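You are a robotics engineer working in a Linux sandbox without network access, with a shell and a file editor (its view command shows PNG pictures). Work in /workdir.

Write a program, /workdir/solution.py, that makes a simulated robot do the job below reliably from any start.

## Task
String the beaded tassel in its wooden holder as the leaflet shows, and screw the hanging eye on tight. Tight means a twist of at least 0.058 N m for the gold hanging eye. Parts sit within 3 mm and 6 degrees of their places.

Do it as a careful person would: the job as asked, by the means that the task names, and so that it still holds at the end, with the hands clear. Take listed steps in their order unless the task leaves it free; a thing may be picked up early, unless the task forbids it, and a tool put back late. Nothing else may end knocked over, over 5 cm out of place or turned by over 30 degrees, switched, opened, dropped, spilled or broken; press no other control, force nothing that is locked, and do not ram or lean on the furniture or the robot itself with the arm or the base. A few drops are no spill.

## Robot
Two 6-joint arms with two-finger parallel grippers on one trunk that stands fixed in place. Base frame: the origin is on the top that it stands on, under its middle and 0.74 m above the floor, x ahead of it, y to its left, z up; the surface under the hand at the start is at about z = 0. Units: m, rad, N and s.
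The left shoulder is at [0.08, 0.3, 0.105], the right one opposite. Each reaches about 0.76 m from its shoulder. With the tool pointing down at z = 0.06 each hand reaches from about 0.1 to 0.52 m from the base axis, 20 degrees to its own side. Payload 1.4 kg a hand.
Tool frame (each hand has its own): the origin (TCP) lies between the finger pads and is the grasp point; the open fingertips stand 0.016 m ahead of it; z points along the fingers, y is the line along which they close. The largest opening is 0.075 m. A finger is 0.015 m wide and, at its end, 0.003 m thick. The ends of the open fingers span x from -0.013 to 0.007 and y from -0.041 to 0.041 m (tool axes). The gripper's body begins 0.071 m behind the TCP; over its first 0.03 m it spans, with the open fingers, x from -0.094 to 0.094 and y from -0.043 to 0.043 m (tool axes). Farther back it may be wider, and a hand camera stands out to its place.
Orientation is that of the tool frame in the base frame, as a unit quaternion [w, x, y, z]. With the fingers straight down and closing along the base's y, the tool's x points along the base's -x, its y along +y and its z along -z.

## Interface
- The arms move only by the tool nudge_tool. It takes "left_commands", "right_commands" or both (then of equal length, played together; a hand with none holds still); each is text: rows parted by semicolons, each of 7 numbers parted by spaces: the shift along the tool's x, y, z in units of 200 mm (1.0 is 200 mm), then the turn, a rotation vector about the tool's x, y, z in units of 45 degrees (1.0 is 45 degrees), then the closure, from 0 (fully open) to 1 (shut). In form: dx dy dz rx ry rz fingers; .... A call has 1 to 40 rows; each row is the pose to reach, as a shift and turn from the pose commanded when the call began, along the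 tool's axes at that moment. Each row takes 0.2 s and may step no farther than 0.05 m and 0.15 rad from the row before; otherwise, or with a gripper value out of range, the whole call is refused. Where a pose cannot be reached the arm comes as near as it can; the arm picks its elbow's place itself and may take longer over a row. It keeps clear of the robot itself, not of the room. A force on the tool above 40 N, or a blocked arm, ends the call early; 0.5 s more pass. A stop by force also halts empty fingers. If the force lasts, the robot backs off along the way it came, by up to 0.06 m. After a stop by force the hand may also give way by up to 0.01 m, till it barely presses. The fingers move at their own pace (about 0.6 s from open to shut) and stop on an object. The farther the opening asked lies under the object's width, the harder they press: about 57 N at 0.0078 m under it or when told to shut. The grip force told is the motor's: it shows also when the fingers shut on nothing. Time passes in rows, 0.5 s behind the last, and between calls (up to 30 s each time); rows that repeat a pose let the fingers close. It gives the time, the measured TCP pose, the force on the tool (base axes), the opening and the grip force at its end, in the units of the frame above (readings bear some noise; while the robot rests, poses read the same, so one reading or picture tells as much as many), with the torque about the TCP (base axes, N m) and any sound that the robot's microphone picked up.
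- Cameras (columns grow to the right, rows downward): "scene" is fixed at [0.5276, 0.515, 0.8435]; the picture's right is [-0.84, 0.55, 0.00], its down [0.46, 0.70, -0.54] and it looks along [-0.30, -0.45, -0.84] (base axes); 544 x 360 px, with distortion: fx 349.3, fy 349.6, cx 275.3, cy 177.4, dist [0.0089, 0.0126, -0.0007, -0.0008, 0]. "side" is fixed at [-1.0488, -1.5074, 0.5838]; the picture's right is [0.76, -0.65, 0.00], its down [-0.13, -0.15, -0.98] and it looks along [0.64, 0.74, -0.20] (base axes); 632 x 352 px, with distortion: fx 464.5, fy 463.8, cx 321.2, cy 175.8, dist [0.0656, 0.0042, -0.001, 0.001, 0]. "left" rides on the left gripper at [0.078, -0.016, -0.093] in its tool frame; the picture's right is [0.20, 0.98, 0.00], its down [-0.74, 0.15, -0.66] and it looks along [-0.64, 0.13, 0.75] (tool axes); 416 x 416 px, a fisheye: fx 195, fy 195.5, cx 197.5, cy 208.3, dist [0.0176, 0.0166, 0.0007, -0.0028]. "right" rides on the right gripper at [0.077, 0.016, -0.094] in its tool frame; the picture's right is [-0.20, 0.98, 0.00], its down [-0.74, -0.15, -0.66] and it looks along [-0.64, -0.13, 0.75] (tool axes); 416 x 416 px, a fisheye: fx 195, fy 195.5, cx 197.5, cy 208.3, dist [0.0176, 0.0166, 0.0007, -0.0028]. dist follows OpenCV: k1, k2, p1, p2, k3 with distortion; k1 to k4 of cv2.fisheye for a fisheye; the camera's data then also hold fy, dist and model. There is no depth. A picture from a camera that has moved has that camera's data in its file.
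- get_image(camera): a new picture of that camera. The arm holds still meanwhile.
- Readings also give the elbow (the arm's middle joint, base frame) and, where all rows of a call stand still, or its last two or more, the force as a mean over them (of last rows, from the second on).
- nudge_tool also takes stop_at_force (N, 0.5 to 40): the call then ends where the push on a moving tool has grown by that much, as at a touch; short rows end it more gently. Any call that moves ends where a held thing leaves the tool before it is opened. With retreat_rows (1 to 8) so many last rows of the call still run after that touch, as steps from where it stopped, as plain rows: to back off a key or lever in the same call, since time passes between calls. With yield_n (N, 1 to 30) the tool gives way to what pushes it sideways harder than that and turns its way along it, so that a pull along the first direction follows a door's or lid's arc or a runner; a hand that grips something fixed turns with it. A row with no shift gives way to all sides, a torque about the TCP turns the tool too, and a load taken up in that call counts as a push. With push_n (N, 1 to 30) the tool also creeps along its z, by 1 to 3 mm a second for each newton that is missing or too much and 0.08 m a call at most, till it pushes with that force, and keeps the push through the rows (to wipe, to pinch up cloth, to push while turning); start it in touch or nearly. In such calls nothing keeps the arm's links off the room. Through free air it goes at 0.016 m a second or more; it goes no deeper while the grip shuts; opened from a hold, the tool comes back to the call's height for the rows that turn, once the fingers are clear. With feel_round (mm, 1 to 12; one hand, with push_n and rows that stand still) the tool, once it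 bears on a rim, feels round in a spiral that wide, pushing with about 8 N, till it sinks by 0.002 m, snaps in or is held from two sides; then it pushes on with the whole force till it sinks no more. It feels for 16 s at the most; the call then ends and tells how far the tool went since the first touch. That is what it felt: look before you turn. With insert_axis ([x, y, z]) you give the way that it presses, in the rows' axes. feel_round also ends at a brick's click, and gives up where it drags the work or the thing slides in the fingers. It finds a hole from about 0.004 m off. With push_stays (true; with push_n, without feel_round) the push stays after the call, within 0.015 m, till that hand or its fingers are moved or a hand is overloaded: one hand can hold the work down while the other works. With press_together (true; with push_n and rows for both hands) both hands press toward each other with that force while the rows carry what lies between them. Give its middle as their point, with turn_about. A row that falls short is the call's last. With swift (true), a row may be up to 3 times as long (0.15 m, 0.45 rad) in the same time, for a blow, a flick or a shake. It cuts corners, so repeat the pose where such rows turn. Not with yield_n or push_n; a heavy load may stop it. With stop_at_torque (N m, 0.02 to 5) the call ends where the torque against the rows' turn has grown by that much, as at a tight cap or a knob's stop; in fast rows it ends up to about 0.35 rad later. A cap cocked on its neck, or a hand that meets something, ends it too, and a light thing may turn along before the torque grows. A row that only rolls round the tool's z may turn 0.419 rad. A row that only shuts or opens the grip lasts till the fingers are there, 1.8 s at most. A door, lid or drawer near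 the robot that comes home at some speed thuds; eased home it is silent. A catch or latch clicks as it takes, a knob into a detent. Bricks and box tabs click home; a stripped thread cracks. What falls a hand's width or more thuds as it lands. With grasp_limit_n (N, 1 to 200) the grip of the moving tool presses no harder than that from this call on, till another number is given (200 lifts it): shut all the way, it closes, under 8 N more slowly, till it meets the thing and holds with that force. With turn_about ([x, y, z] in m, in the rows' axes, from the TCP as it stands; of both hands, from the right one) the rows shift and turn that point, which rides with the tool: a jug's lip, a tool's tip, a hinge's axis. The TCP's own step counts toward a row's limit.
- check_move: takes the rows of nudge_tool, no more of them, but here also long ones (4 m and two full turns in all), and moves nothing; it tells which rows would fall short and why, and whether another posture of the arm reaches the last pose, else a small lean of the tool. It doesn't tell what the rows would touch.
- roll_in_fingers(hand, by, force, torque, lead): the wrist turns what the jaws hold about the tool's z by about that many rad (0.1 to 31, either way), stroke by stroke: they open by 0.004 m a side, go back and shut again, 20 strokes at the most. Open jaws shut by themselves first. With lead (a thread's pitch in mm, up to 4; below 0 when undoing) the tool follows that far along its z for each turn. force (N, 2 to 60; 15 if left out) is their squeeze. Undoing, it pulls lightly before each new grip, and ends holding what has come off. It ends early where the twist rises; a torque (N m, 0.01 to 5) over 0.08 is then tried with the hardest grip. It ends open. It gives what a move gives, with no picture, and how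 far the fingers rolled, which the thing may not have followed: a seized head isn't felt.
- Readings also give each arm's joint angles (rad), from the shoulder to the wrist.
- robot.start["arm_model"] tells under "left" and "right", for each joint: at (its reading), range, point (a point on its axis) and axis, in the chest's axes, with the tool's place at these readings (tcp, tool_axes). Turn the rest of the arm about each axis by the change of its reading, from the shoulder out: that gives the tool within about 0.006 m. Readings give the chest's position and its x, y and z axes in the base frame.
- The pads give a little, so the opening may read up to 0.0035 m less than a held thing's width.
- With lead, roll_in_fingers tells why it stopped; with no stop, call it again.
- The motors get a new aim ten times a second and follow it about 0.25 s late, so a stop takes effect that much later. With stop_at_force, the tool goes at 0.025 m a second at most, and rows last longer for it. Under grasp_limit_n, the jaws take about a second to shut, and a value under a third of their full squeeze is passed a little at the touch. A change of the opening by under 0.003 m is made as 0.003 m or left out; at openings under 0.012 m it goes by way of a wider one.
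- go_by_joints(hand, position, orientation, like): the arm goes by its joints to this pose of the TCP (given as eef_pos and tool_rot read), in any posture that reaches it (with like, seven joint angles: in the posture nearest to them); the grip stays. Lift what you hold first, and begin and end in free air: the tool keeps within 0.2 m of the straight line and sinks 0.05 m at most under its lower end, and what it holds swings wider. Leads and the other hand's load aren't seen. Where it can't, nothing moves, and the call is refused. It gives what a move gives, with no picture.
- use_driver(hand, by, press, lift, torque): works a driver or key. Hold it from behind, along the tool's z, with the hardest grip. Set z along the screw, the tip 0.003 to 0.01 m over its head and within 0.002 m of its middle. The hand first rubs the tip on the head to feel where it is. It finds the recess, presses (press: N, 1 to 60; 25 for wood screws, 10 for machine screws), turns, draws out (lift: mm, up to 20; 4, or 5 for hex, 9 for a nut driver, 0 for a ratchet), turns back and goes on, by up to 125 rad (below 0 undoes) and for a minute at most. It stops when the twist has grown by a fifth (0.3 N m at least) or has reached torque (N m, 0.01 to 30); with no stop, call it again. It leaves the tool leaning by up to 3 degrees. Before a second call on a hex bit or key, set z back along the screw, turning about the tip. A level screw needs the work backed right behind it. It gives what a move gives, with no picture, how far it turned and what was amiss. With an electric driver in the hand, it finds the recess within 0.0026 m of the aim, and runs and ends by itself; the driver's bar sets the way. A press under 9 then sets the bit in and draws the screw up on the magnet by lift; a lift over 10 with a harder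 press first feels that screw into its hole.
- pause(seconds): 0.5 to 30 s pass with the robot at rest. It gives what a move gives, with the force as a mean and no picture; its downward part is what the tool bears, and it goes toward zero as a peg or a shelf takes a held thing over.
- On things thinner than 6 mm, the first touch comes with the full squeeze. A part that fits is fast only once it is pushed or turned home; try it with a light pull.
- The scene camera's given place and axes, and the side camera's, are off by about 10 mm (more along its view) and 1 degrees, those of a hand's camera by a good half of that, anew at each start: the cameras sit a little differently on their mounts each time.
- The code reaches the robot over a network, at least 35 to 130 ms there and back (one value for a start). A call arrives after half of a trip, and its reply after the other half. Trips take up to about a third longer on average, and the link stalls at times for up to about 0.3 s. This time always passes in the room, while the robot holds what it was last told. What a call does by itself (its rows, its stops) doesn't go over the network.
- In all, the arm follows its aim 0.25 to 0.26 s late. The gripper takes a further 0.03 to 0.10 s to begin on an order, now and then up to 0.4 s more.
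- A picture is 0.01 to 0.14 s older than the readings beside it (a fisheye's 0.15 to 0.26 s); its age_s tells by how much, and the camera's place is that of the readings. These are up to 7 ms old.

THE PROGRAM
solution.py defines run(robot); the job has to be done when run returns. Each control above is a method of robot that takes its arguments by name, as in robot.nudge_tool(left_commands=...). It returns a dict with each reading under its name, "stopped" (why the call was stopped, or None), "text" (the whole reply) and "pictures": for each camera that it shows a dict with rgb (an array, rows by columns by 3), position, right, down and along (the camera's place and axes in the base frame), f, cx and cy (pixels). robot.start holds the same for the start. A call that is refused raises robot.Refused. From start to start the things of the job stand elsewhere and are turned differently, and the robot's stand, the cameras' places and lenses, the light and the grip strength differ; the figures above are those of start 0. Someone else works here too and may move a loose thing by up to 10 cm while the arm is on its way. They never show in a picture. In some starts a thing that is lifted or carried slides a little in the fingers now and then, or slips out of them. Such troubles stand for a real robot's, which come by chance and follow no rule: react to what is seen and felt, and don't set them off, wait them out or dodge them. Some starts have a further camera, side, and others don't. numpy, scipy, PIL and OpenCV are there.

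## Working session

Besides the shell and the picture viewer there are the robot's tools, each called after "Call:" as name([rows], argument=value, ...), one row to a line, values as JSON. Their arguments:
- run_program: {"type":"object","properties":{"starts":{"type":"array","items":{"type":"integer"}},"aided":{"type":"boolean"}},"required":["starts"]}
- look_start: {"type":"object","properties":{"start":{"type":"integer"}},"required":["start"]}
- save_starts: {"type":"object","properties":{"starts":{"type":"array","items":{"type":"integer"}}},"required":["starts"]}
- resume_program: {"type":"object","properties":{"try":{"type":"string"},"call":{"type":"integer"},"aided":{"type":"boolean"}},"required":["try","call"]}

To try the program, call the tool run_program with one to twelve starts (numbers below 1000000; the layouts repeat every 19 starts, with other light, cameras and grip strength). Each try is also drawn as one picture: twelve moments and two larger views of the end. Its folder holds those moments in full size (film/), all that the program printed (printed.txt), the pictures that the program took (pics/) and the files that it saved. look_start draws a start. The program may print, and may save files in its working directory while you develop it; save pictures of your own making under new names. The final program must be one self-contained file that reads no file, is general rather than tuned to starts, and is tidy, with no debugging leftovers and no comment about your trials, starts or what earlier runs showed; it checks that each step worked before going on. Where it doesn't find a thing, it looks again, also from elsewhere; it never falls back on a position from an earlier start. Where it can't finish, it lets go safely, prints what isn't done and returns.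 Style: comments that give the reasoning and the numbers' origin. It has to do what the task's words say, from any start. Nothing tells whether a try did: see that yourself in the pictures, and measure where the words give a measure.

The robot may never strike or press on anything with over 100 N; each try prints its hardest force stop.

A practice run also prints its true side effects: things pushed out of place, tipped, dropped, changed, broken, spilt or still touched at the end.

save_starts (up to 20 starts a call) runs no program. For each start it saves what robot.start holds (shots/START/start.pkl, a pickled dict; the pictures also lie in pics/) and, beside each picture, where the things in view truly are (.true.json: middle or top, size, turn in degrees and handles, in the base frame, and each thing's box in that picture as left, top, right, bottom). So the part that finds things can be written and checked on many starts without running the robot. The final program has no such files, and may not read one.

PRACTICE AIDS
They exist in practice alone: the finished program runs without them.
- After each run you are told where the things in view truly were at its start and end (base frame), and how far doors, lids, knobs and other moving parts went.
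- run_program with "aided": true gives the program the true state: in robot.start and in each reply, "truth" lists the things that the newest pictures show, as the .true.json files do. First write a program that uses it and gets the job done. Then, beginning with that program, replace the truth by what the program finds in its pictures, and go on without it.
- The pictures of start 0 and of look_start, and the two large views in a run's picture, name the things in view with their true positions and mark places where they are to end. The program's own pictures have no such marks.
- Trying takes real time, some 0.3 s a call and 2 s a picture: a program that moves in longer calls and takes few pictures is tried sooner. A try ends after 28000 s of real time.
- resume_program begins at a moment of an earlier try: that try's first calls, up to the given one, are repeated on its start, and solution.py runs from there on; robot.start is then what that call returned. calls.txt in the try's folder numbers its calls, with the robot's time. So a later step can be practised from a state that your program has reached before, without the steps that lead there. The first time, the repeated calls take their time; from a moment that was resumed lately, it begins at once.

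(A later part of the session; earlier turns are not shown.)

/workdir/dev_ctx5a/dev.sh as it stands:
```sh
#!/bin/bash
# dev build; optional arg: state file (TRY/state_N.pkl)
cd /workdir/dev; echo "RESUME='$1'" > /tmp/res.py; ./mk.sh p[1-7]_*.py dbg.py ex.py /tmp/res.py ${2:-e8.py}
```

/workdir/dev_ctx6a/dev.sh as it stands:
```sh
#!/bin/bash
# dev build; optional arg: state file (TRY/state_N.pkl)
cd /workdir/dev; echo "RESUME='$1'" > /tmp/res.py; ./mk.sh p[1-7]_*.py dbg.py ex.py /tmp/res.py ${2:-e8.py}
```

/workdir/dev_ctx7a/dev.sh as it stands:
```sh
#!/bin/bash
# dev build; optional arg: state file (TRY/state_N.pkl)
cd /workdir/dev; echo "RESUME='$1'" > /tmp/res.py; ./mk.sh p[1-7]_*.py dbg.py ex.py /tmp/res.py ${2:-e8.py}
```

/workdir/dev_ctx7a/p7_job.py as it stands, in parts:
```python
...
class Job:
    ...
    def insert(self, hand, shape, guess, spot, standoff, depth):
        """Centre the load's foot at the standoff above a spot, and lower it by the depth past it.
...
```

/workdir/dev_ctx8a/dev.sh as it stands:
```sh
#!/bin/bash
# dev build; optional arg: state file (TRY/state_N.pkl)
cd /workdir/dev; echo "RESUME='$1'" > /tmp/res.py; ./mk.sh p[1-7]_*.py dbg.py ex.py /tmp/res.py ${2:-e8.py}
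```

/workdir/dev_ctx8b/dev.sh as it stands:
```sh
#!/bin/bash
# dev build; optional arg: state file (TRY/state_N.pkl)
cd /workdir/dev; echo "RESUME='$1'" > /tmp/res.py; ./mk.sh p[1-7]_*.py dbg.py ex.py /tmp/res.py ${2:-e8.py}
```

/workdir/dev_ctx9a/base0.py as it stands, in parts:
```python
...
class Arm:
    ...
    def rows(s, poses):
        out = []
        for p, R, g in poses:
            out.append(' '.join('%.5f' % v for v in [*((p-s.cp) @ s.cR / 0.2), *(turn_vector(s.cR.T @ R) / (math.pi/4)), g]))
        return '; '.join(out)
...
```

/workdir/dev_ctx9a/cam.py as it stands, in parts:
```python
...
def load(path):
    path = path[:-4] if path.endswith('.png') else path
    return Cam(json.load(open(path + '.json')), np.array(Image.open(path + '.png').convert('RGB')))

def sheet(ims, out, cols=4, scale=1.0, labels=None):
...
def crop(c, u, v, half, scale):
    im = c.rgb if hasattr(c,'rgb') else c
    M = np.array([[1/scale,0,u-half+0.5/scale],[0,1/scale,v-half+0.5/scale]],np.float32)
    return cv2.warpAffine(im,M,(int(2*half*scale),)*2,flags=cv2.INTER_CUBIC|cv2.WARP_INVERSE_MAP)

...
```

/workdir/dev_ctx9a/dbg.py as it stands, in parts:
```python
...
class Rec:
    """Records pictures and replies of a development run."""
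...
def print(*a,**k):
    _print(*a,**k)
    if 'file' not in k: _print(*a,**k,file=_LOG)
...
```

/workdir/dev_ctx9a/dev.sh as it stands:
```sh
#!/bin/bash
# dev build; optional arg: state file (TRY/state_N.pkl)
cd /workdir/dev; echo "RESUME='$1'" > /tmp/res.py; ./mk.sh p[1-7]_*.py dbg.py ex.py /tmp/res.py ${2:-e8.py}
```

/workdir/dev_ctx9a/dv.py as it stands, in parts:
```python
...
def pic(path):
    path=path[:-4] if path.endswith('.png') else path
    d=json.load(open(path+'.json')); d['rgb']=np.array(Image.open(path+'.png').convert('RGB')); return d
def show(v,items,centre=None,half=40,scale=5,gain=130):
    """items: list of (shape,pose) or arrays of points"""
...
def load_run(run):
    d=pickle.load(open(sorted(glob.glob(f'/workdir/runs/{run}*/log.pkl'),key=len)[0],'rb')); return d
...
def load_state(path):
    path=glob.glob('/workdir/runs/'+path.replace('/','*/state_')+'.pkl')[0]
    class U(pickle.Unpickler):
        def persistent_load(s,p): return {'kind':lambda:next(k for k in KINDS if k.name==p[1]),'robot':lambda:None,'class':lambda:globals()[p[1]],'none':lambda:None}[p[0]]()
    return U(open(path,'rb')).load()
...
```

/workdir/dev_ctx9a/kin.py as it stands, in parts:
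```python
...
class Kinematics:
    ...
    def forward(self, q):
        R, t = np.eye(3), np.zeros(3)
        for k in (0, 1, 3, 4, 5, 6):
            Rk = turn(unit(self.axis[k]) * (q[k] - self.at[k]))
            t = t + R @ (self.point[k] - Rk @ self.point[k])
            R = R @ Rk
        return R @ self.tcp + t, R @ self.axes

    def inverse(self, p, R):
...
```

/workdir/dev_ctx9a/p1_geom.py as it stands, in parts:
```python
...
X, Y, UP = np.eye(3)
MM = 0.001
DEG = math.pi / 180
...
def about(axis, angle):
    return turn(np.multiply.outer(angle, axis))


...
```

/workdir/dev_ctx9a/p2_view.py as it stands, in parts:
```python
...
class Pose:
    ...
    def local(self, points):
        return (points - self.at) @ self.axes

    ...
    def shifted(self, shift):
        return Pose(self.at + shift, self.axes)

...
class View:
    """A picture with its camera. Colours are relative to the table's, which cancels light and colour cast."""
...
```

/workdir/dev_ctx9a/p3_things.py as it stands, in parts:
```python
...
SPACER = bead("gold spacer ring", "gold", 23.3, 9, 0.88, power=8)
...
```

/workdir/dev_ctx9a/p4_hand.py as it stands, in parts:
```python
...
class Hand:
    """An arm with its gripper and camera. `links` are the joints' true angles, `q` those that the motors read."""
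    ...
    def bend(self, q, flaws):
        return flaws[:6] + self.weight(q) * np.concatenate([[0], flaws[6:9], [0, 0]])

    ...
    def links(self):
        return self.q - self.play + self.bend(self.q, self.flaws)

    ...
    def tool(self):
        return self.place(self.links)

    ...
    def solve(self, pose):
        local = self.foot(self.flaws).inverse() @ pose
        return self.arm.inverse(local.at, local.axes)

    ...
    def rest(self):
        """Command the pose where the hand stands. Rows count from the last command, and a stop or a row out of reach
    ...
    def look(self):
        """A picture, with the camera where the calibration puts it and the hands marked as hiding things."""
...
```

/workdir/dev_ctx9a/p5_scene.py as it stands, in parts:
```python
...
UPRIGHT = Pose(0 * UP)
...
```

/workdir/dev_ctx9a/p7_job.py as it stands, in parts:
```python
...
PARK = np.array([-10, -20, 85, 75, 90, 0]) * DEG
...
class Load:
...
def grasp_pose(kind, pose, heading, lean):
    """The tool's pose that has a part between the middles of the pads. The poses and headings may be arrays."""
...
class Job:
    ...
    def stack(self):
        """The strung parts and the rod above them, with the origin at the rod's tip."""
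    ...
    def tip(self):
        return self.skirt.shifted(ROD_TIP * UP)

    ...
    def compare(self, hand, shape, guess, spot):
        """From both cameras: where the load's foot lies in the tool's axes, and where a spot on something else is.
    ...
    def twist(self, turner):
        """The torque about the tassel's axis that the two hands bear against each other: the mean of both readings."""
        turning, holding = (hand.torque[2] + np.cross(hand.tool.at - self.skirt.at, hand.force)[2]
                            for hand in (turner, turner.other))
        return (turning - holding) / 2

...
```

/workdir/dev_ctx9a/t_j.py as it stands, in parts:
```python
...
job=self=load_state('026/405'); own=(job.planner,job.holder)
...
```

View /workdir/runs/051_start102/film.png

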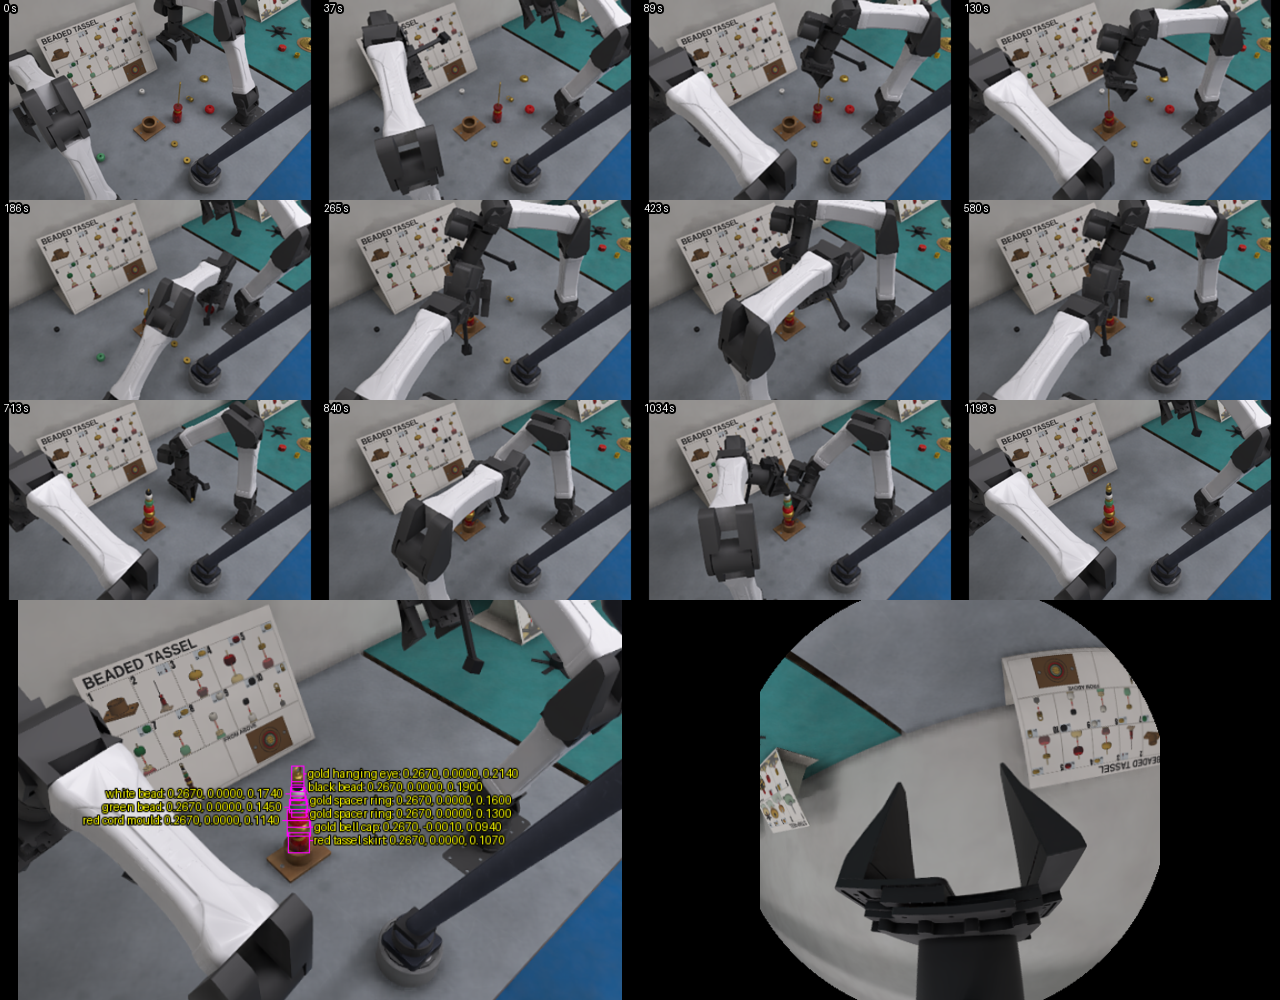

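```bash
cd /workdir; ls runs/051_start102/pics | head -5; for s in 102 109; do echo == $s; awk '{printf "%s", ($4=="get_image"?"I":$4=="check_move"?"c":$4=="nudge_tool"?"n":"G"); if (NR%100==0) printf "  <- %d t=%s\n", $1, $2}' runs/051_start$s/calls.txt; echo; done; cat dev/dv.py | head -60
```

```text
000_left.json
000_left.png
000_right.json
000_right.png
000_scene.json
== 102
nnnnnInInInInInInnInInInInInIncnccnIcnnnnnIccnInccnIInnnIInIInnnIIccncnccnIcnnnnnIccnInccnIInnnIInII  <- 100 t=163.0
nnnIIccncnccnIcnnnnnnnnIccnInccnIInnnnnIInnnnIInnnnIInIInnnIIccncnccnIcnnnnnnnIccnInccnIInnnnnIInnII  <- 200 t=271.6
nnnnIInIInnnIIccncnccnIcnnnnnIccnInccnIInnnnnIInnnnIInIInIInnnIIccncnccnIccccccccccccccccccccccccccc  <- 300 t=356.7
ccccccccccccccccccccccccccccccccccccccccccccccccccccccccccccccccccccccccccnccnIccnccnIcnnnnnnnnIccnI  <- 400 t=401.9
nccnIInnnnnIInnnnnIInnnnIInIIGnnIGnccnccnInccnIInnnnnIInnnnnIInnnnnIInnnnIInIIGnnIGnccnccnInccnIInnn  <- 500 t=513.6
IInIInIIGnnIGnccnccnnnnnIcnccnIcnnnnnnnnIccnInccnIInnnnnIInnnnIInnIInIInnnIIccncnccnIcnnnnnIccnInccn  <- 600 t=629.9
IInnnnIInIInnnIIccncnccnIcnnnnnnnIccnInccnIInnnnIInnIInIInnnIIccncnccnIcnnnnnnIccnInccnIInnIInIInIIn  <- 700 t=736.8
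nnIIccnnccnInInnnnInnnInnInnccnInInInInInnnnnnInnnnnInnnnnnnInnnnnnnnnnnnnInnnnnnnnnnnnInnnnnnnnnnnn  <- 800 t=888.5
nInnnnnnnnnnnInnnnnnnnnnnnInnnnnnnnnnnnnInnnnnnnnnnnInnnnnnnnnnnnnInnnnnnnnnnnInnnnnnnnnnnInnnnnnnnn  <- 900 t=1031.3
nnnnInnnnnnnnnnnnInnnnnnnnnnnInnnnnnnnnInnnnnnnnnnnnnInnnnnnnnnnnnInnnnnnnnnnnnnInnnnnnnnnnnInnnnnnn  <- 1000 t=1176.7
nnnnIInccnnccnn
== 109
nnnnnInInInInInInnInInInInInIncnccnIcnnnnnIccnnnnnIcnccnIcnnnnnIccnInccnIInnIInIInnnIIccncnccnIcnnnn  <- 100 t=157.5
nnIccnInccnIInnnnnIInnnnIInIInnnIIccncnccnIcnnnnnnIccnInccnIInnnnIInnIInIInnnIIccnccccncccnccnIcnGGn  <- 200 t=262.9
GGnGGnGGnGGnnnIccnInccnIInnnnIInnnnIInIInnnIIccncnccnIcnnnnnIccnInccnIInnnIInIInnnIIccncnccnIcnnnnnI  <- 300 t=368.7
ccnInccnIInnnnnIInIInnnnIInnnIInIInnnIIccncnccnIcnnnnnIccnInccnIInnnnIInnnnIInIInnnIIccncnccnIcnnnnn  <- 400 t=470.5
IccnInccnIInnnIInIInnnIIccncnccnIcccccccccccccccccccccccccccccccccccccccccccccccccnccccccccccccccccc  <- 500 t=521.6
cccccccccccccccccccccccccccccccnccccccccccccccccccccccccccccccccccccccccccccccccnccccccccccccccccccc  <- 600 t=540.4
cccccnccnIccccccccccccccccccccccccnccnIccnncccccccccccccccccccccccnccnInccnInccnInccnIccncnccnIcnnnn  <- 700 t=615.4
nnnIccnnnnnIccncnccnIcnnnnnnnnIccnInccnIInnnnnIInIInIInnnIIccnnccnnInInInnInnccnInInInInInnnnnnInnnn  <- 800 t=761.1
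nnnnnnnInnnnnnnnnnnInnnnnnnnnnnnnInnnnnnnnnnInnnnnnnnnnnnnInnnnnnnnnnnnInnnnnnnnnnnInnnnnnnnnnnnnInn  <- 900 t=906.1
nnnnnnnnInnnnnnnnnnnnnInnnnnnnnnnInnnnnnnnnnnnnInnnnnnnnnnnnnInnnnnnnnnnnnInnnnnnnnnnnInnnnnnnnnnnnn  <- 1000 t=1052.2
InnnnnnnnnInnnnnnnnnnnnnInnnnnnnnnnInnnnnnnnnnnnnIInccnnccnn
import glob,json,pickle,os,sys
for _f in sorted(glob.glob('/workdir/dev/p[0-9]_*.py')): exec(compile(open(_f).read(),_f,'exec'))
from cam import sheet,crop,plot
from PIL import Image
from scipy.optimize import least_squares
np.set_printoptions(precision=2,suppress=True,linewidth=190)
def pic(path):
    path=path[:-4] if path.endswith('.png') else path
    d=json.load(open(path+'.json')); d['rgb']=np.array(Image.open(path+'.png').convert('RGB')); return d
def show(v,items,centre=None,half=40,scale=5,gain=130):
    """items: list of (shape,pose) or arrays of points"""
    im=(np.clip(v.image*gain/255,0,1)**0.8*255).astype(np.uint8)
    if centre is None: centre=v.project(items[0][1].at)
    elif len(centre)==3: centre=v.project(np.array(centre))
    out=crop(im,centre[0],centre[1],half,scale); cols=[(0,255,255),(255,0,255),(0,255,0),(255,128,0)]
    for k,it in enumerate(items):
        if isinstance(it,tuple):
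            sh=[Piece(p.points,p.tint or 'black',p.cut) for p in it[0]]
            P=it[1](v.outline(sh,it[1])[0])
        else: P=np.atleast_2d(it)
        if not len(P): continue
        vis=v.visible(P)
        for u,ok in zip((v.project(P)-centre+half)*scale-0.5,vis):
            if abs(u).max()<5000: cv2.circle(out,tuple(np.round(u*4).astype(int)),4 if ok else 0,cols[k%4] if ok else (255,255,0),-1,cv2.LINE_AA,2)
    return out
def load_run(run):
    d=pickle.load(open(sorted(glob.glob(f'/workdir/runs/{run}*/log.pkl'),key=len)[0],'rb')); return d
import types,time
def replay(run,nominal=True):
    """hands and views of a logged run"""
    d=load_run(run); rb=types.SimpleNamespace(start=d['start']); H={h:Hand(rb,h) for h in('left','right')}; H['left'].other,H['right'].other=H['right'],H['left']; views=[]
    for e in d['log']:
        h=H[e['cam']]; o=h.other; h.q,h.play,h.gap,o.q,o.play,o.gap=(e[k] for k in('q','play','gap','oq','oplay','ogap')); h.mount=Pose(*e['mount'])
        if not nominal: h.flaws,o.flaws=e['flaws'],e['oflaws']
        rb.get_image=lambda camera:{'pictures':{camera:e['pic']}}; v=h.look(); v.e=e; v.n=e['n']; v.tool=h.tool; views.append(v)
    return d,list(H.values()),views
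def report(T,scene):
    for th in scene.things:
        if th.gone: continue
        c=[t for t in T if t['name']==th.kind.name]; off=th.pose([0,0,0.009]) if th.kind is EYE else th.pose.at
        e=min(((off-t['centre'])[:2]*1e3 for t in c),key=length) if c else th.pose.at[:2]*1e3
        print('  %s n%d w%.1f %s'%(th.kind.name.split()[-1 if 'bead' not in th.kind.name else 0],len(th.sightings),th.worth,np.round(e,1)),end=';')
    print()
def load_state(path):
    path=glob.glob('/workdir/runs/'+path.replace('/','*/state_')+'.pkl')[0]
    class U(pickle.Unpickler):
        def persistent_load(s,p): return {'kind':lambda:next(k for k in KINDS if k.name==p[1]),'robot':lambda:None,'class':lambda:globals()[p[1]],'none':lambda:None}[p[0]]()
    return U(open(path,'rb')).load()
say=print
```

```bash
cd /workdir/dev; ./dev.sh; ls -la ../solution.py; cd ..; python3 - <<'EOF'
import sys; sys.path.insert(0,'/workdir/dev')
from cam import sheet
from PIL import Image
import glob, numpy as np, re
fs=sorted(glob.glob('/workdir/runs/051_start102/pics/*.png'))
print([f.split('/')[-1] for f in fs[80:130]])
EOF
```

```text
-rw-r--r-- 1 agent agent 106679 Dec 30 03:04 ../solution.py
['282_right.png', '287_left.png', '288_right.png', '290_left.png', '291_right.png', '293_left.png', '294_right.png', '299_left.png', '300_right.png', '309_right.png', '417_right.png', '424_right.png', '434_right.png', '439_right.png', '444_right.png', '445_left.png', '451_right.png', '452_left.png', '458_right.png', '460_left.png', '465_right.png', '466_left.png', '468_right.png', '469_left.png', '473_left.png', '483_right.png', '488_right.png', '489_left.png', '495_right.png', '496_left.png', '502_right.png', '503_left.png', '510_right.png', '511_left.png', '516_right.png', '517_left.png', '519_right.png',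 '520_left.png', '524_left.png', '534_right.png', '539_right.png', '540_left.png', '544_right.png', '545_left.png', '547_right.png', '548_left.png', '550_right.png', '551_left.png', '556_left.png', '569_right.png']
```

Call:
run_program(starts=[102,109], aided=true)

```text
start 102: the program ran to its end; ended at 1002 s after 776 calls; force stops 0; side effects: none; picture: runs/052_start102/film.png
truly, at the start (base frame, m): red tassel skirt middle [0.23, -0.105, 0.099], turned -152.0 degrees; gold bell cap middle [0.315, -0.356, 0.008], turned -17.0 degrees; red cord mould middle [0.177, -0.232, 0.012], turned 102.0 degrees; gold spacer ring middle [0.08, -0.005, 0.005], turned 126.0 degrees; green bead middle [0.276, 0.205, 0.011], turned 73.0 degrees; gold spacer ring middle [0.155, -0.02, 0.005], turned -76.0 degrees; white bead middle [0.429, -0.096, 0.009], turned -9.0 degrees; black bead middle [0.482, 0.258, 0.008], turned 174.0 degrees; gold hanging eye middle [0.27, -0.217, 0.009], turned 93.0 degrees; beaded tassel leaflet middle [0.598, -0.037, 0.133], turned -91.0 degrees
truly, at the end (base frame, m): red tassel skirt middle [0.268, 0.0, 0.107], turned -171.0 degrees; gold bell cap middle [0.268, 0.001, 0.094], turned 41.0 degrees; red cord mould middle [0.268, 0.001, 0.114], turned 93.0 degrees; gold spacer ring middle [0.268, 0.001, 0.16], turned -132.0 degrees; green bead middle [0.268, 0.001, 0.145], turned 26.0 degrees; gold spacer ring middle [0.268, 0.001, 0.13], turned -114.0 degrees; white bead middle [0.268, 0.001, 0.174], turned 5.0 degrees; black bead middle [0.267, 0.001, 0.19], turned 136.0 degrees; gold hanging eye middle [0.268, 0.001, 0.214], turned 65.0 degrees
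The tassel is strung and its eye is tight.

start 109: the program ran to its end; ended at 937 s after 704 calls; force stops 0; side effects: none; picture: runs/052_start109/film.png
truly, at the start (base frame, m): red tassel skirt middle [0.407, -0.216, 0.099], turned -144.0 degrees; gold bell cap middle [0.284, -0.205, 0.008], turned -17.0 degrees; red cord mould middle [0.403, 0.108, 0.012], turned -16.0 degrees; gold spacer ring middle [0.149, -0.231, 0.005], turned -36.0 degrees; green bead middle [0.184, 0.134, 0.011], turned -12.0 degrees; gold spacer ring middle [0.26, 0.25, 0.005], turned 50.0 degrees; white bead middle [0.271, 0.152, 0.009], turned 103.0 degrees; black bead middle [0.402, 0.175, 0.008], turned -35.0 degrees; gold hanging eye middle [0.311, -0.084, 0.009], turned -95.0 degrees; beaded tassel leaflet middle [0.591, 0.14, 0.133], turned -83.0 degrees
truly, at the end (base frame, m): red tassel skirt middle [0.317, 0.05, 0.107], turned -105.0 degrees; gold bell cap middle [0.318, 0.05, 0.094], turned 11.0 degrees; red cord mould middle [0.317, 0.051, 0.114], turned -23.0 degrees; gold spacer ring middle [0.317, 0.051, 0.13], turned 60.0 degrees; green bead middle [0.317, 0.051, 0.145], turned -20.0 degrees; gold spacer ring middle [0.317, 0.051, 0.16], turned 8.0 degrees; white bead middle [0.317, 0.051, 0.174], turned 98.0 degrees; black bead middle [0.317, 0.051, 0.19], turned -124.0 degrees; gold hanging eye middle [0.317, 0.05, 0.214], turned -83.0 degrees; beaded tassel leaflet middle [0.591, 0.14, 0.133], turned -83.0 degrees
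   [422] STOP stopped in row 22 (right hand): the held thing left the tool; the commanded pose is now the measured one
Setback: the gold hanging eye slipped out of the right hand
The tassel is strung and its eye is tight.
```

```bash
cd /workdir; python3 - <<'EOF'
import sys; sys.path.insert(0,'/workdir/dev')
from cam import sheet,crop
from PIL import Image
import numpy as np
P='/workdir/runs/051_start102/pics/'
ims=[]
for n in ['417_right','424_right','434_right','465_right','466_left','468_right','469_left','519_right']:
    a=np.array(Image.open(P+n+'.png').convert('RGB'))
    a=(np.clip(a/255*1.5,0,1)**0.8*255).astype(np.uint8)
    ims.append(crop(a,200,200,75,2))
sheet(ims,'/workdir/v/a.png',4)
EOF
```

```text
(no output)
```

View /workdir/v/a.png

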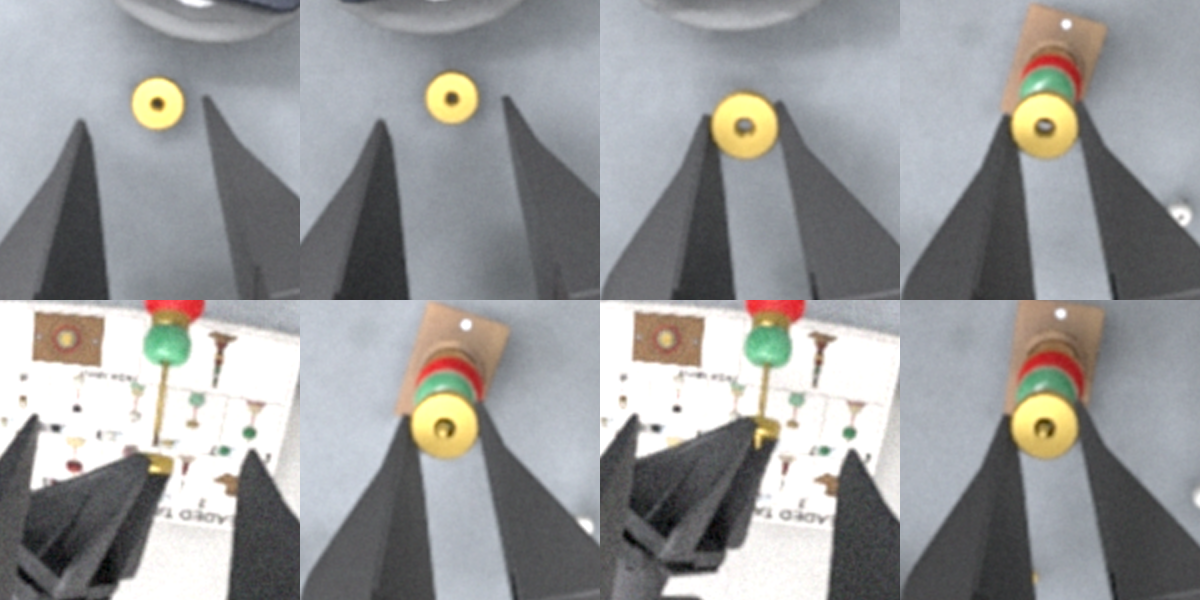

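```bash
cd /workdir/dev; grep -n "spacer\|CHECK" ../runs/052_start102/log.txt | cut -c1-150 | grep -v TRUE; echo; python3 - <<'EOF'
import glob,re,numpy as np
V=[]
for f in sorted(glob.glob('/workdir/runs/05[02]_*/log.txt')):
    last=None
    for l in open(f):
        m=re.match(r'(\w[\w ]+?) (left|right) cost ([\d.]+) heading (-?\d+) lean (-?\d+)',l)
        if m: last=(m.group(1),int(m.group(5)))
        if 'inserted' in l:
            a=re.findall(r'\[([^\]]*)\]',l); w=np.array(a[-1].split(),float); V.append((f.split('/')[-2],last,w))
for k in sorted({v[1][0] for v in V}):
    W=np.array([v[2] for v in V if v[1][0]==k]); print('%-18s n=%d z %.1f..%.1f med %.1f  xy max %.1f'%(k,len(W),W[:,2].min(),W[:,2].max(),np.median(W[:,2]),np.hypot(*W[:,:2].T).max()))
print([ (v[0],v[1],v[2]) for v in V if 'eye' not in v[1][0] and (v[2][2]<8 or np.hypot(*v[2][:2])>2.5)])
EOF
```

```text
1:CHECKPOINT 0 t=0
2:CHECKPOINT 30 t=76
23:CHECKPOINT 71 t=123
40:CHECKPOINT 112 t=173
64:CHECKPOINT 162 t=225
65:gold spacer ring right cost 0.13 heading 70 lean 20 [147.13 -18.5    4.5 ]   
84:CHECKPOINT 209 t=276
104:CHECKPOINT 254 t=325
106:gold spacer ring left cost 1.56 heading -170 lean 40 [71.2  -2.66  4.5 ]   
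122:CHECKPOINT 300 t=383
139:CHECKPOINT 341 t=430
156:CHECKPOINT 379 t=473
187:CHECKPOINT 439 t=533
199:CHECKPOINT 472 t=584

black bead         n=14 z 7.3..12.0 med 9.9  xy max 2.3
gold bell cap      n=14 z 11.0..21.5 med 12.4  xy max 1.2
gold hanging eye   n=14 z 0.9..3.5 med 2.4  xy max 2.3
gold spacer ring   n=28 z 7.8..15.6 med 12.3  xy max 1.5
green bead         n=14 z 9.9..16.4 med 12.8  xy max 1.0
red cord mould     n=14 z 10.8..14.4 med 12.5  xy max 1.1
red tassel skirt   n=14 z 10.9..16.2 med 12.9  xy max 1.4
white bead         n=14 z 9.5..13.2 med 10.9  xy max 2.8
[('050_start33', ('gold spacer ring', 25), array([-0.95,  0.66,  7.81])), ('050_start36', ('black bead', 25), array([-0.83, -0.34,  7.32])), ('050_start38', ('white bead', 25), array([ 2.28, -1.56,  9.89]))]
```

```bash
cd /workdir; ls runs/051_start109/pics/*.png | sed 's/.*\///; s/.png//' | tr '\n' ' ' | cut -c1-2200
```

```text
000_left 000_right 000_scene 000_side 008_left 011_left 014_left 017_left 019_left 022_left 026_right 029_right 031_right 034_right 036_right 039_right 048_right 057_right 066_right 073_right 081_right 086_right 092_right 093_left 096_right 097_left 099_right 1003_right 100_left 1018_right 1031_right 1044_right 1058_right 105_left 1068_right 106_right 1083_right 1094_right 1108_left 1109_right 117_left 126_left 130_left 136_left 137_right 143_left 144_right 150_left 151_right 153_left 154_right 159_left 160_right 170_left 178_left 183_left 188_left 189_right 194_left 195_right 199_left 200_right 202_left 203_right 207_left 208_right 226_left 247_left 251_left 257_left 258_right 263_left 264_right 269_left 270_right 272_left 273_right 278_left 279_right 288_left 296_left 300_left 305_left 306_right 311_left 312_right 314_left 315_right 319_left 320_right 330_left 337_left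 341_left 347_left 348_right 354_left 355_right 357_left 358_right 363_left 364_right 368_left 369_right 372_left 373_right 377_left 378_right 387_left 395_left 399_left 404_left 405_right 410_left 411_right 416_left 418_right 420_left 421_right 425_left 426_right 435_left 443_left 447_left 452_left 453_right 457_left 458_right 460_left 461_right 466_left 467_right 476_left 654_left 684_right 717_left 722_left 727_left 732_left 741_right 751_right 759_right 769_left 779_left 783_left 788_left 789_right 796_left 797_right 799_left 800_right 802_left 803_right 807_left 808_right 817_left 819_left 822_left 825_left 831_right 833_right 835_right 837_right 839_right 847_right 859_right 871_right 886_right 897_right 912_right 925_right 938_right 952_right 963_right 978_right 989_right 
```

```bash
cd /workdir; cat runs/051_start102/pics/469_left.json; echo; cat runs/051_start102/pics/000_left.json; echo; cat > dev/t_x.py <<'EOF'
from dv import *
import sys
def rebuild(run,logged):
    """views of a final run, with hands from a logged run of the same start"""
    d=load_run(logged); rb=types.SimpleNamespace(start=d['start']); H={h:Hand(rb,h) for h in('left','right')}; H['left'].other,H['right'].other=H['right'],H['left']
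    for h in H:
        e=[e for e in d['log'] if e['cam']==h][-1]; H[h].mount=Pose(*e['mount']); H[h].flaws=e['flaws']
    def view(name,gap=0.075):
        h=H[name.split('_')[1]]; p=pic(f'/workdir/runs/{run}/pics/{name}'); cam=View(p).camera; r=cam@h.mount.inverse(); h.q=h.arm.inverse(r.at,r.axes); h.gap=gap
        rb.get_image=lambda camera:{'pictures':{camera:p}}; return h
    return H,view,rb
if __name__=='__main__':
    H,view,rb=rebuild('051_start102','052_start102'); job=load_state('052_start102/254'); job.hands=H['left'],H['right']
    ims=[]
    for a,b in(('465_right','466_left'),('468_right','469_left'),('519_right','520_left'),('550_right','551_left')):
        pics={}
        for n,g in((a,0.0225),(b,0.075)): view(n,g); pics[n.split('_')[1]]=pic(f'/workdir/runs/051_start102/pics/{n}')
        rb.get_image=lambda camera:{'pictures':{camera:pics[camera]}}
        hand=H['right']; v=hand.look()
        best=None
        for lean in(40,):
            pose=Pose(np.array([0,0,4.5e-3])); held=grasp_pose(SPACER,pose,0.0,lean*DEG).inverse()@pose
        fit=v.fit(SPACER.shape,hand.tool@held,4*MM,2*DEG); print('lean',math.degrees(math.acos(-hand.tool.axes[2,2])),'load',hand.tool.local(fit.pose.at)/MM,held.at/MM,fit.support)
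        held=Pose(held.at,hand.tool.axes.T@about(UP,0.0))
        hand.load=Load(SPACER,held,UPRIGHT,False,0.0225,SPACER.shape); job.robot=types.SimpleNamespace(truth=None); tr=lambda *a:''
        import dv; dv.tr=tr; _l=Hand.look
        V=[]
        def lk(s): v=_l(s); v.n=0; V.append(v); return v
        Hand.look=lk; h,t=job.compare(hand,job.stack(),job.tip,0*UP); Hand.look=_l
        for v in V:
            f=v.fit(job.stack(),job.tip,5*MM,1.5*DEG); ims.append(show(v,[(job.stack(),f.pose),v.blockers[-1][::-1]],centre=job.tip.at-0.02*UP,half=50,scale=3))
    sheet(ims,'/workdir/v/a.png',4)
EOF
cd dev; PYTHONPATH=.:$PYTHONPATH python3 t_x.py
```

```text
{"position": [0.0551, 0.0029, 0.2432], "right": [-0.0327, 0.9826, -0.1827], "down": [0.1322, 0.1855, 0.9738], "along": [0.9907, 0.0078, -0.1359], "f": 195.0, "cx": 197.5, "cy": 208.3, "fy": 195.5, "dist": [0.0176, 0.0166, 0.0007, -0.0028], "model": "fisheye", "age_s": 0.176}
{"position": [0.3202, 0.2778, 0.2033], "right": [-0.2116, 0.9773, -0.011], "down": [0.7433, 0.1683, 0.6474], "along": [0.6345, 0.1288, -0.7621], "f": 195.0, "cx": 197.5, "cy": 208.3, "fy": 195.5, "dist": [0.0176, 0.0166, 0.0007, -0.0028], "model": "fisheye", "age_s": 0.18}
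lean 21.561464090742767 load [ 1.12  1.74 16.79] [ 0.48  0.   15.68] 0.3235294117647059
    [0] r load 1.00/0.63 [-3.79 -0.72 18.4 ] fixed 0.94/0.57 [259.99  -1.77 205.42] d [-0.64  0.58 -1.33]
    fingers 0.64/1.00 [ 2.37  2.24 -2.31]    [0] l load 0.93/0.56 [-1.27 -0.4  12.48] fixed 0.87/1.00 [264.37   0.48 203.45] d [ 1.32  0.37 -7.41]
   way [-0.21 -0.05 -7.05] slid [-1.03 -0.17 -2.21] 
lean 21.55515812733887 load [ 1.3   1.05 16.28] [ 0.48  0.   15.68] 0.3235294117647059
    [0] r load 1.00/0.63 [-3.6  -0.65 18.14] fixed 0.69/0.68 [256.67   1.41 205.11] d [-5.35  2.52 17.79]
    fingers 0.69/1.00 [ 1.31  1.29 -2.58]    [0] l load 0.79/0.52 [-1.03 -0.29 13.58] fixed 0.88/0.89 [264.34   1.18 203.65] d [ 1.13  0.21 13.72]
   way [-5.71  0.43 14.6 ] slid [-1.3  -0.14 -1.55] 
lean 19.22481332326889 load [ 1.36  2.15 16.65] [ 0.48  0.   15.68] 0.3142857142857143
    [0] r load 1.00/0.63 [-3.99 -0.74 18.59] fixed 0.54/0.66 [254.44  -5.52 208.45] d [-5.21 -3.78 20.08]
    fingers 0.76/1.00 [ 2.11  1.82 -3.32]    [0] l load 0.77/0.48 [-1.52  0.13 13.22] fixed 0.92/0.88 [264.52   0.51 202.87] d [ 2.33 -0.36 11.93]
   way [-5.41 -0.78 13.35] slid [-1.31 -0.15 -1.9 ] 
lean 19.753319911773925 load [ 1.67 -2.56 16.1 ] [ 0.48  0.   15.68] 0.3142857142857143
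    [0] r load 1.00/0.65 [-4.03 -0.81 18.57] fixed 0.54/0.69 [254.92  -4.51 211.2 ] d [-5.59 -3.22 21.41]
    fingers 0.67/1.00 [ 2.15  1.43 -2.95]    [0] l load 0.92/0.48 [-2.12 -0.3  13.78] fixed 0.81/0.88 [264.75   0.95 203.27] d [ 1.87  0.5  11.28]
   way [-5.99  0.02 12.83] slid [-1.83 -0.28 -1.22] 
```

```bash
cd /workdir; python3 - <<'EOF'
import sys; sys.path.insert(0,'/workdir/dev')
from cam import sheet,crop
from PIL import Image
import numpy as np
P='/workdir/runs/051_start109/pics/'
ims=[]
for n in ['226_left','247_left','476_left','654_left','684_right','717_left','741_right','751_right']:
    a=np.array(Image.open(P+n+'.png').convert('RGB').resize((300,300)))
    a=(np.clip(a/255*1.3,0,1)**0.8*255).astype(np.uint8)
    ims.append(a)
sheet(ims,'/workdir/v/a.png',4)
EOF
grep -v "^    " runs/052_start109/log.txt | grep -v "TRUE\|stroke\|inserted\|watcher" | cut -c1-170 | head -60
```

```text
CHECKPOINT 0 t=0
CHECKPOINT 30 t=77
red tassel skirt right cost 0.20 heading 10 lean 25 [ 395.04 -218.19   40.  ]   
  seen-map [-0.62  0.11  0.  ] miss [-0.23 -0.13  0.56] [1.4 1.  1.3] gap 3.0
CHECKPOINT 80 t=130
gold bell cap left cost 0.31 heading -70 lean 30 [ 273.19 -206.31    8.  ]   
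  seen-map [ 1.08 -0.57 -0.  ] miss [-0.58  1.49 -0.54] [ 0.2 -2.8  0.1] gap 38.5
CHECKPOINT 120 t=176
red cord mould left cost 0.16 heading -30 lean 25 [393.19 107.51  12.  ]   
  seen-map [-0.21 -0.21  0.  ] miss [0.06 1.24 2.46] [1.6 0.1 0. ] gap 33.099999999999994
CHECKPOINT 168 t=229
gold spacer ring left cost 0.99 heading -130 lean 35 [ 138.3  -231.11    4.5 ]   
  seen-map [-2.52  1.22  0.  ] miss [-3.21 -0.19 -1.09] [ 0.5 -4.1 -0.2] gap 23.0
CHECKPOINT 229 t=292
green bead left cost 0.29 heading -40 lean 25 [174.66 133.88  10.5 ]   
  seen-map [ 0.37  0.72 -0.  ] miss [ 1.09 -1.15  1.39] [-0.1  0.3 -0.4] gap 26.0
CHECKPOINT 276 t=342
gold spacer ring left cost 0.30 heading 0 lean 25 [251.81 250.22   4.5 ]   
  seen-map [-0.06  0.1   0.  ] miss [-0.89  0.49 -0.64] [-1.5  0.7 -0.2] gap 23.0
CHECKPOINT 316 t=386
white bead left cost 0.19 heading -40 lean 25 [261.57 152.7    9.  ]   
  seen-map [0.37 0.23 0.  ] miss [-0.55  0.41  0.32] [ 1.4 -1.5  0.3] gap 22.599999999999998
CHECKPOINT 366 t=436
black bead left cost 0.16 heading -20 lean 25 [392.58 174.1    7.5 ]   
  seen-map [ 0.59 -1.19  0.  ] miss [ 0.59  0.02 -0.69] [ 2.1 -0.6  1.2] gap 18.1
CHECKPOINT 404 t=476
gold hanging eye right cost 10.40 heading 356 lean -10 [309.47 -84.59   9.3 ] lying  
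  seen-map [ 0.08 -0.5   0.  ] miss [-0.87 -0.83 -0.04] [1.5 0.  3.7] gap 18.1
   [422] STOP stopped in row 22 (right hand): the held thing left the tool; the commanded pose is now the measured one
Setback: the gold hanging eye slipped out of the right hand
   at [424]
gold hanging eye left cost 0.18 heading -70 lean 25 [196.5  -37.33   6.2 ]   
  seen-map [-0.09  0.11 -0.  ] miss [-0.63  1.14  0.02] [ 0.2 -1.8 -0.2] gap 18.2
  pull [ 0.42 -0.13 17.2 ] way [ 0.04 -0.53  3.23] then [ 0.24 -0.52  2.36]
eye set eye [0.316, 0.051, 0.218] 0 sk 0.107 -103.0 rel 71 
CHECKPOINT 471 t=556
  plan right 110.0 0.0 -110.0
   hold 0.88/0.98 [-17.52  47.26 -20.85] [-2.1 -0.6  1. ]
   hold 0.64/0.77 [0.87 1.05 1.18] [0.1 0.3 1.3]
   hold 0.65/0.74 [-1.07  0.67 -0.08] [0.  0.1 0.2]
   hold 0.60/0.74 [ 0.46 -0.52  0.09] [ 0.6 -0.6 -0.7]
   gap 30.599999999999998
   sight 0 0.74/0.84 [-3.33  1.9   3.49] [-1.23  0.27]
   sight 0 0.68/1.00 [-1.43 -0.56 -1.43] [-2.56 -0.06]
   sight 1 0.69/1.00 [-1.38  3.87 -1.62] [-1.9   2.44]
   sight 2 0.68/1.00 [2.35 2.57 2.34] [0.62 2.88]
CHECKPOINT 499 t=598
   sight 0 0.70/1.00 [ 0.01  2.54 -1.44] [-3.04 -0.33]
   sight 0 0.77/1.00 [ 1.97  4.48 -0.6 ] [-2.28  1.35]
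   sight 0 0.79/1.00 [ 0.1   3.82 -0.7 ] [-1.94  2.73]
   sight 0 0.74/1.00 [-7.57  1.02  0.99] [-4.62  2.95]
   sight 0 0.75/1.00 [ 3.38 -2.67 -0.7 ] [-4.13  1.84]
   sight 0 0.80/1.00 [ 2.44  0.43 -0.56] [-2.79  2.06]
   sight 0 0.76/1.00 [-2.29  0.43  0.35] [-3.62  2.05]
   sight 0 0.84/1.00 [ 2.86 -1.44  0.23] [-3.03  2.85]
   sight 0 0.79/1.00 [-0.21  2.87 -0.17] [-2.94  3.96]
   sight 0 0.32/1.00 [ 0.37 -6.76  0.71] [-2.03  0.02]
The tassel is strung and its eye is tight.
```

View /workdir/v/a.png

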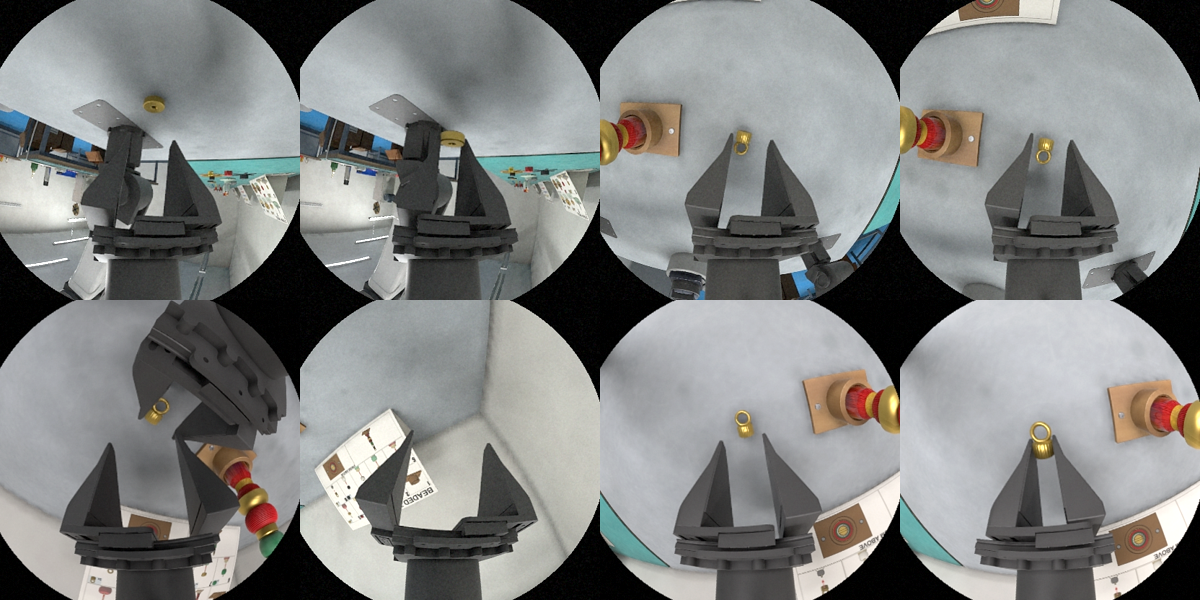

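```bash
cd /workdir/dev; sed -n 428,440p ../runs/051_start109/calls.txt; cat > e11.py <<'EOF'
def run(robot):
    robot=Rec(robot); job=Job(robot)
    d=_pk.load(open('/workdir/runs/052_start109/log.pkl','rb'))
    for h in job.hands:
        e=[e for e in d['log'] if e['cam']==h.name][-1]; h.mount=Pose(*e['mount']); h.flaws=e['flaws']
    L,R=job.hands
    print('q',L.q/DEG,R.q/DEG,'range',L.arm.range.T/DEG); print('readings',np.array(robot.start['left_joint angles'])/DEG)
    L.rest(); R.rest()
    def chk(h,path,tag):
        path=np.asarray(path); poses=[Pose(*h.arm.forward(l-h.bend(l,h.flaws))) for l in path]
        r=robot.check_move(**h.rows(poses)); print(tag,r['text'].replace('\n',' | ')[:700])
    chk(L,np.linspace(L.links,PARK,24),'park')
    chk(L,[L.links],'stay')
    up=L.solve(L.tool.shifted(0.05*UP)); chk(L,np.linspace(L.links,up,4),'up')
    mid=PARK.copy(); mid[5]=L.links[5]; chk(L,np.vstack([np.linspace(L.links,mid,12),np.linspace(mid,PARK,12)]),'roll last')
    chk(L,[PARK],'one row')
EOF
./dev.sh "" e11.py
```

```text
428 498.4 s check_move
429 499.6 s nudge_tool
430 499.6 s check_move
431 500.1 s check_move
432 507.9 s nudge_tool
433 508.0 s get_image
434 508.6 s check_move
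435 509.1 s check_move
436 509.3 s check_move
437 509.5 s check_move
438 509.6 s check_move
439 509.9 s check_move
440 510.3 s check_move
```

Call:
resume_program(try="051_start109", call=433)

```text
start 109: the program ran to its end; ended at 510 s after 7 calls; force stops 0; side effects: none; picture: runs/053_start109/film.png
truly, at the start (base frame, m): red tassel skirt middle [0.407, -0.216, 0.099], turned -144.0 degrees; gold bell cap middle [0.284, -0.205, 0.008], turned -17.0 degrees; red cord mould middle [0.403, 0.108, 0.012], turned -16.0 degrees; gold spacer ring middle [0.149, -0.231, 0.005], turned -36.0 degrees; green bead middle [0.184, 0.134, 0.011], turned -12.0 degrees; gold spacer ring middle [0.26, 0.25, 0.005], turned 50.0 degrees; white bead middle [0.271, 0.152, 0.009], turned 103.0 degrees; black bead middle [0.402, 0.175, 0.008], turned -35.0 degrees; gold hanging eye middle [0.311, -0.084, 0.009], turned -95.0 degrees; beaded tassel leaflet middle [0.591, 0.14, 0.133], turned -83.0 degrees
truly, at the end (base frame, m): red tassel skirt middle [0.318, 0.051, 0.107], turned -93.0 degrees; gold bell cap middle [0.318, 0.05, 0.094], turned 12.0 degrees; red cord mould middle [0.318, 0.05, 0.114], turned -15.0 degrees; gold spacer ring middle [0.318, 0.05, 0.13], turned 54.0 degrees; green bead middle [0.318, 0.051, 0.145], turned -19.0 degrees; gold spacer ring middle [0.318, 0.051, 0.16], turned 11.0 degrees; white bead middle [0.318, 0.051, 0.174], turned 104.0 degrees; black bead middle [0.318, 0.05, 0.19], turned -57.0 degrees; gold hanging eye middle [0.311, -0.084, 0.009], turned -95.0 degrees; beaded tassel leaflet middle [0.591, 0.14, 0.133], turned -83.0 degrees
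q [  69.8    29.85   87.51   50.72  113.36 -115.26] [ -9.66 -19.99  83.52  72.56  91.83  -2.72] range [[-148.  -88.    2.  -88.    2. -118.]
 [ 173.  118.  175.   88.  178.  118.]]
readings [  69.79   29.91    0.     87.49   50.71  113.39 -115.28]
park left hand would fall short: row 23 (row 23: joint 6 at its end (1 is at the shoulder); short by 0.012 m and 4.294 rad; another posture of the arm reaches the last pose)
stay every row is in reach
up every row is in reach
roll last left hand would fall short: row 24 (row 24: joint 6 at its end (1 is at the shoulder); short by 0.004 m and 4.259 rad; another posture of the arm reaches the last pose)
one row left hand would fall short: row 1 (row 1: joint 6 at its end (1 is at the shoulder); short by 0.494 m and 2.932 rad; another posture of the arm reaches the last pose)
```

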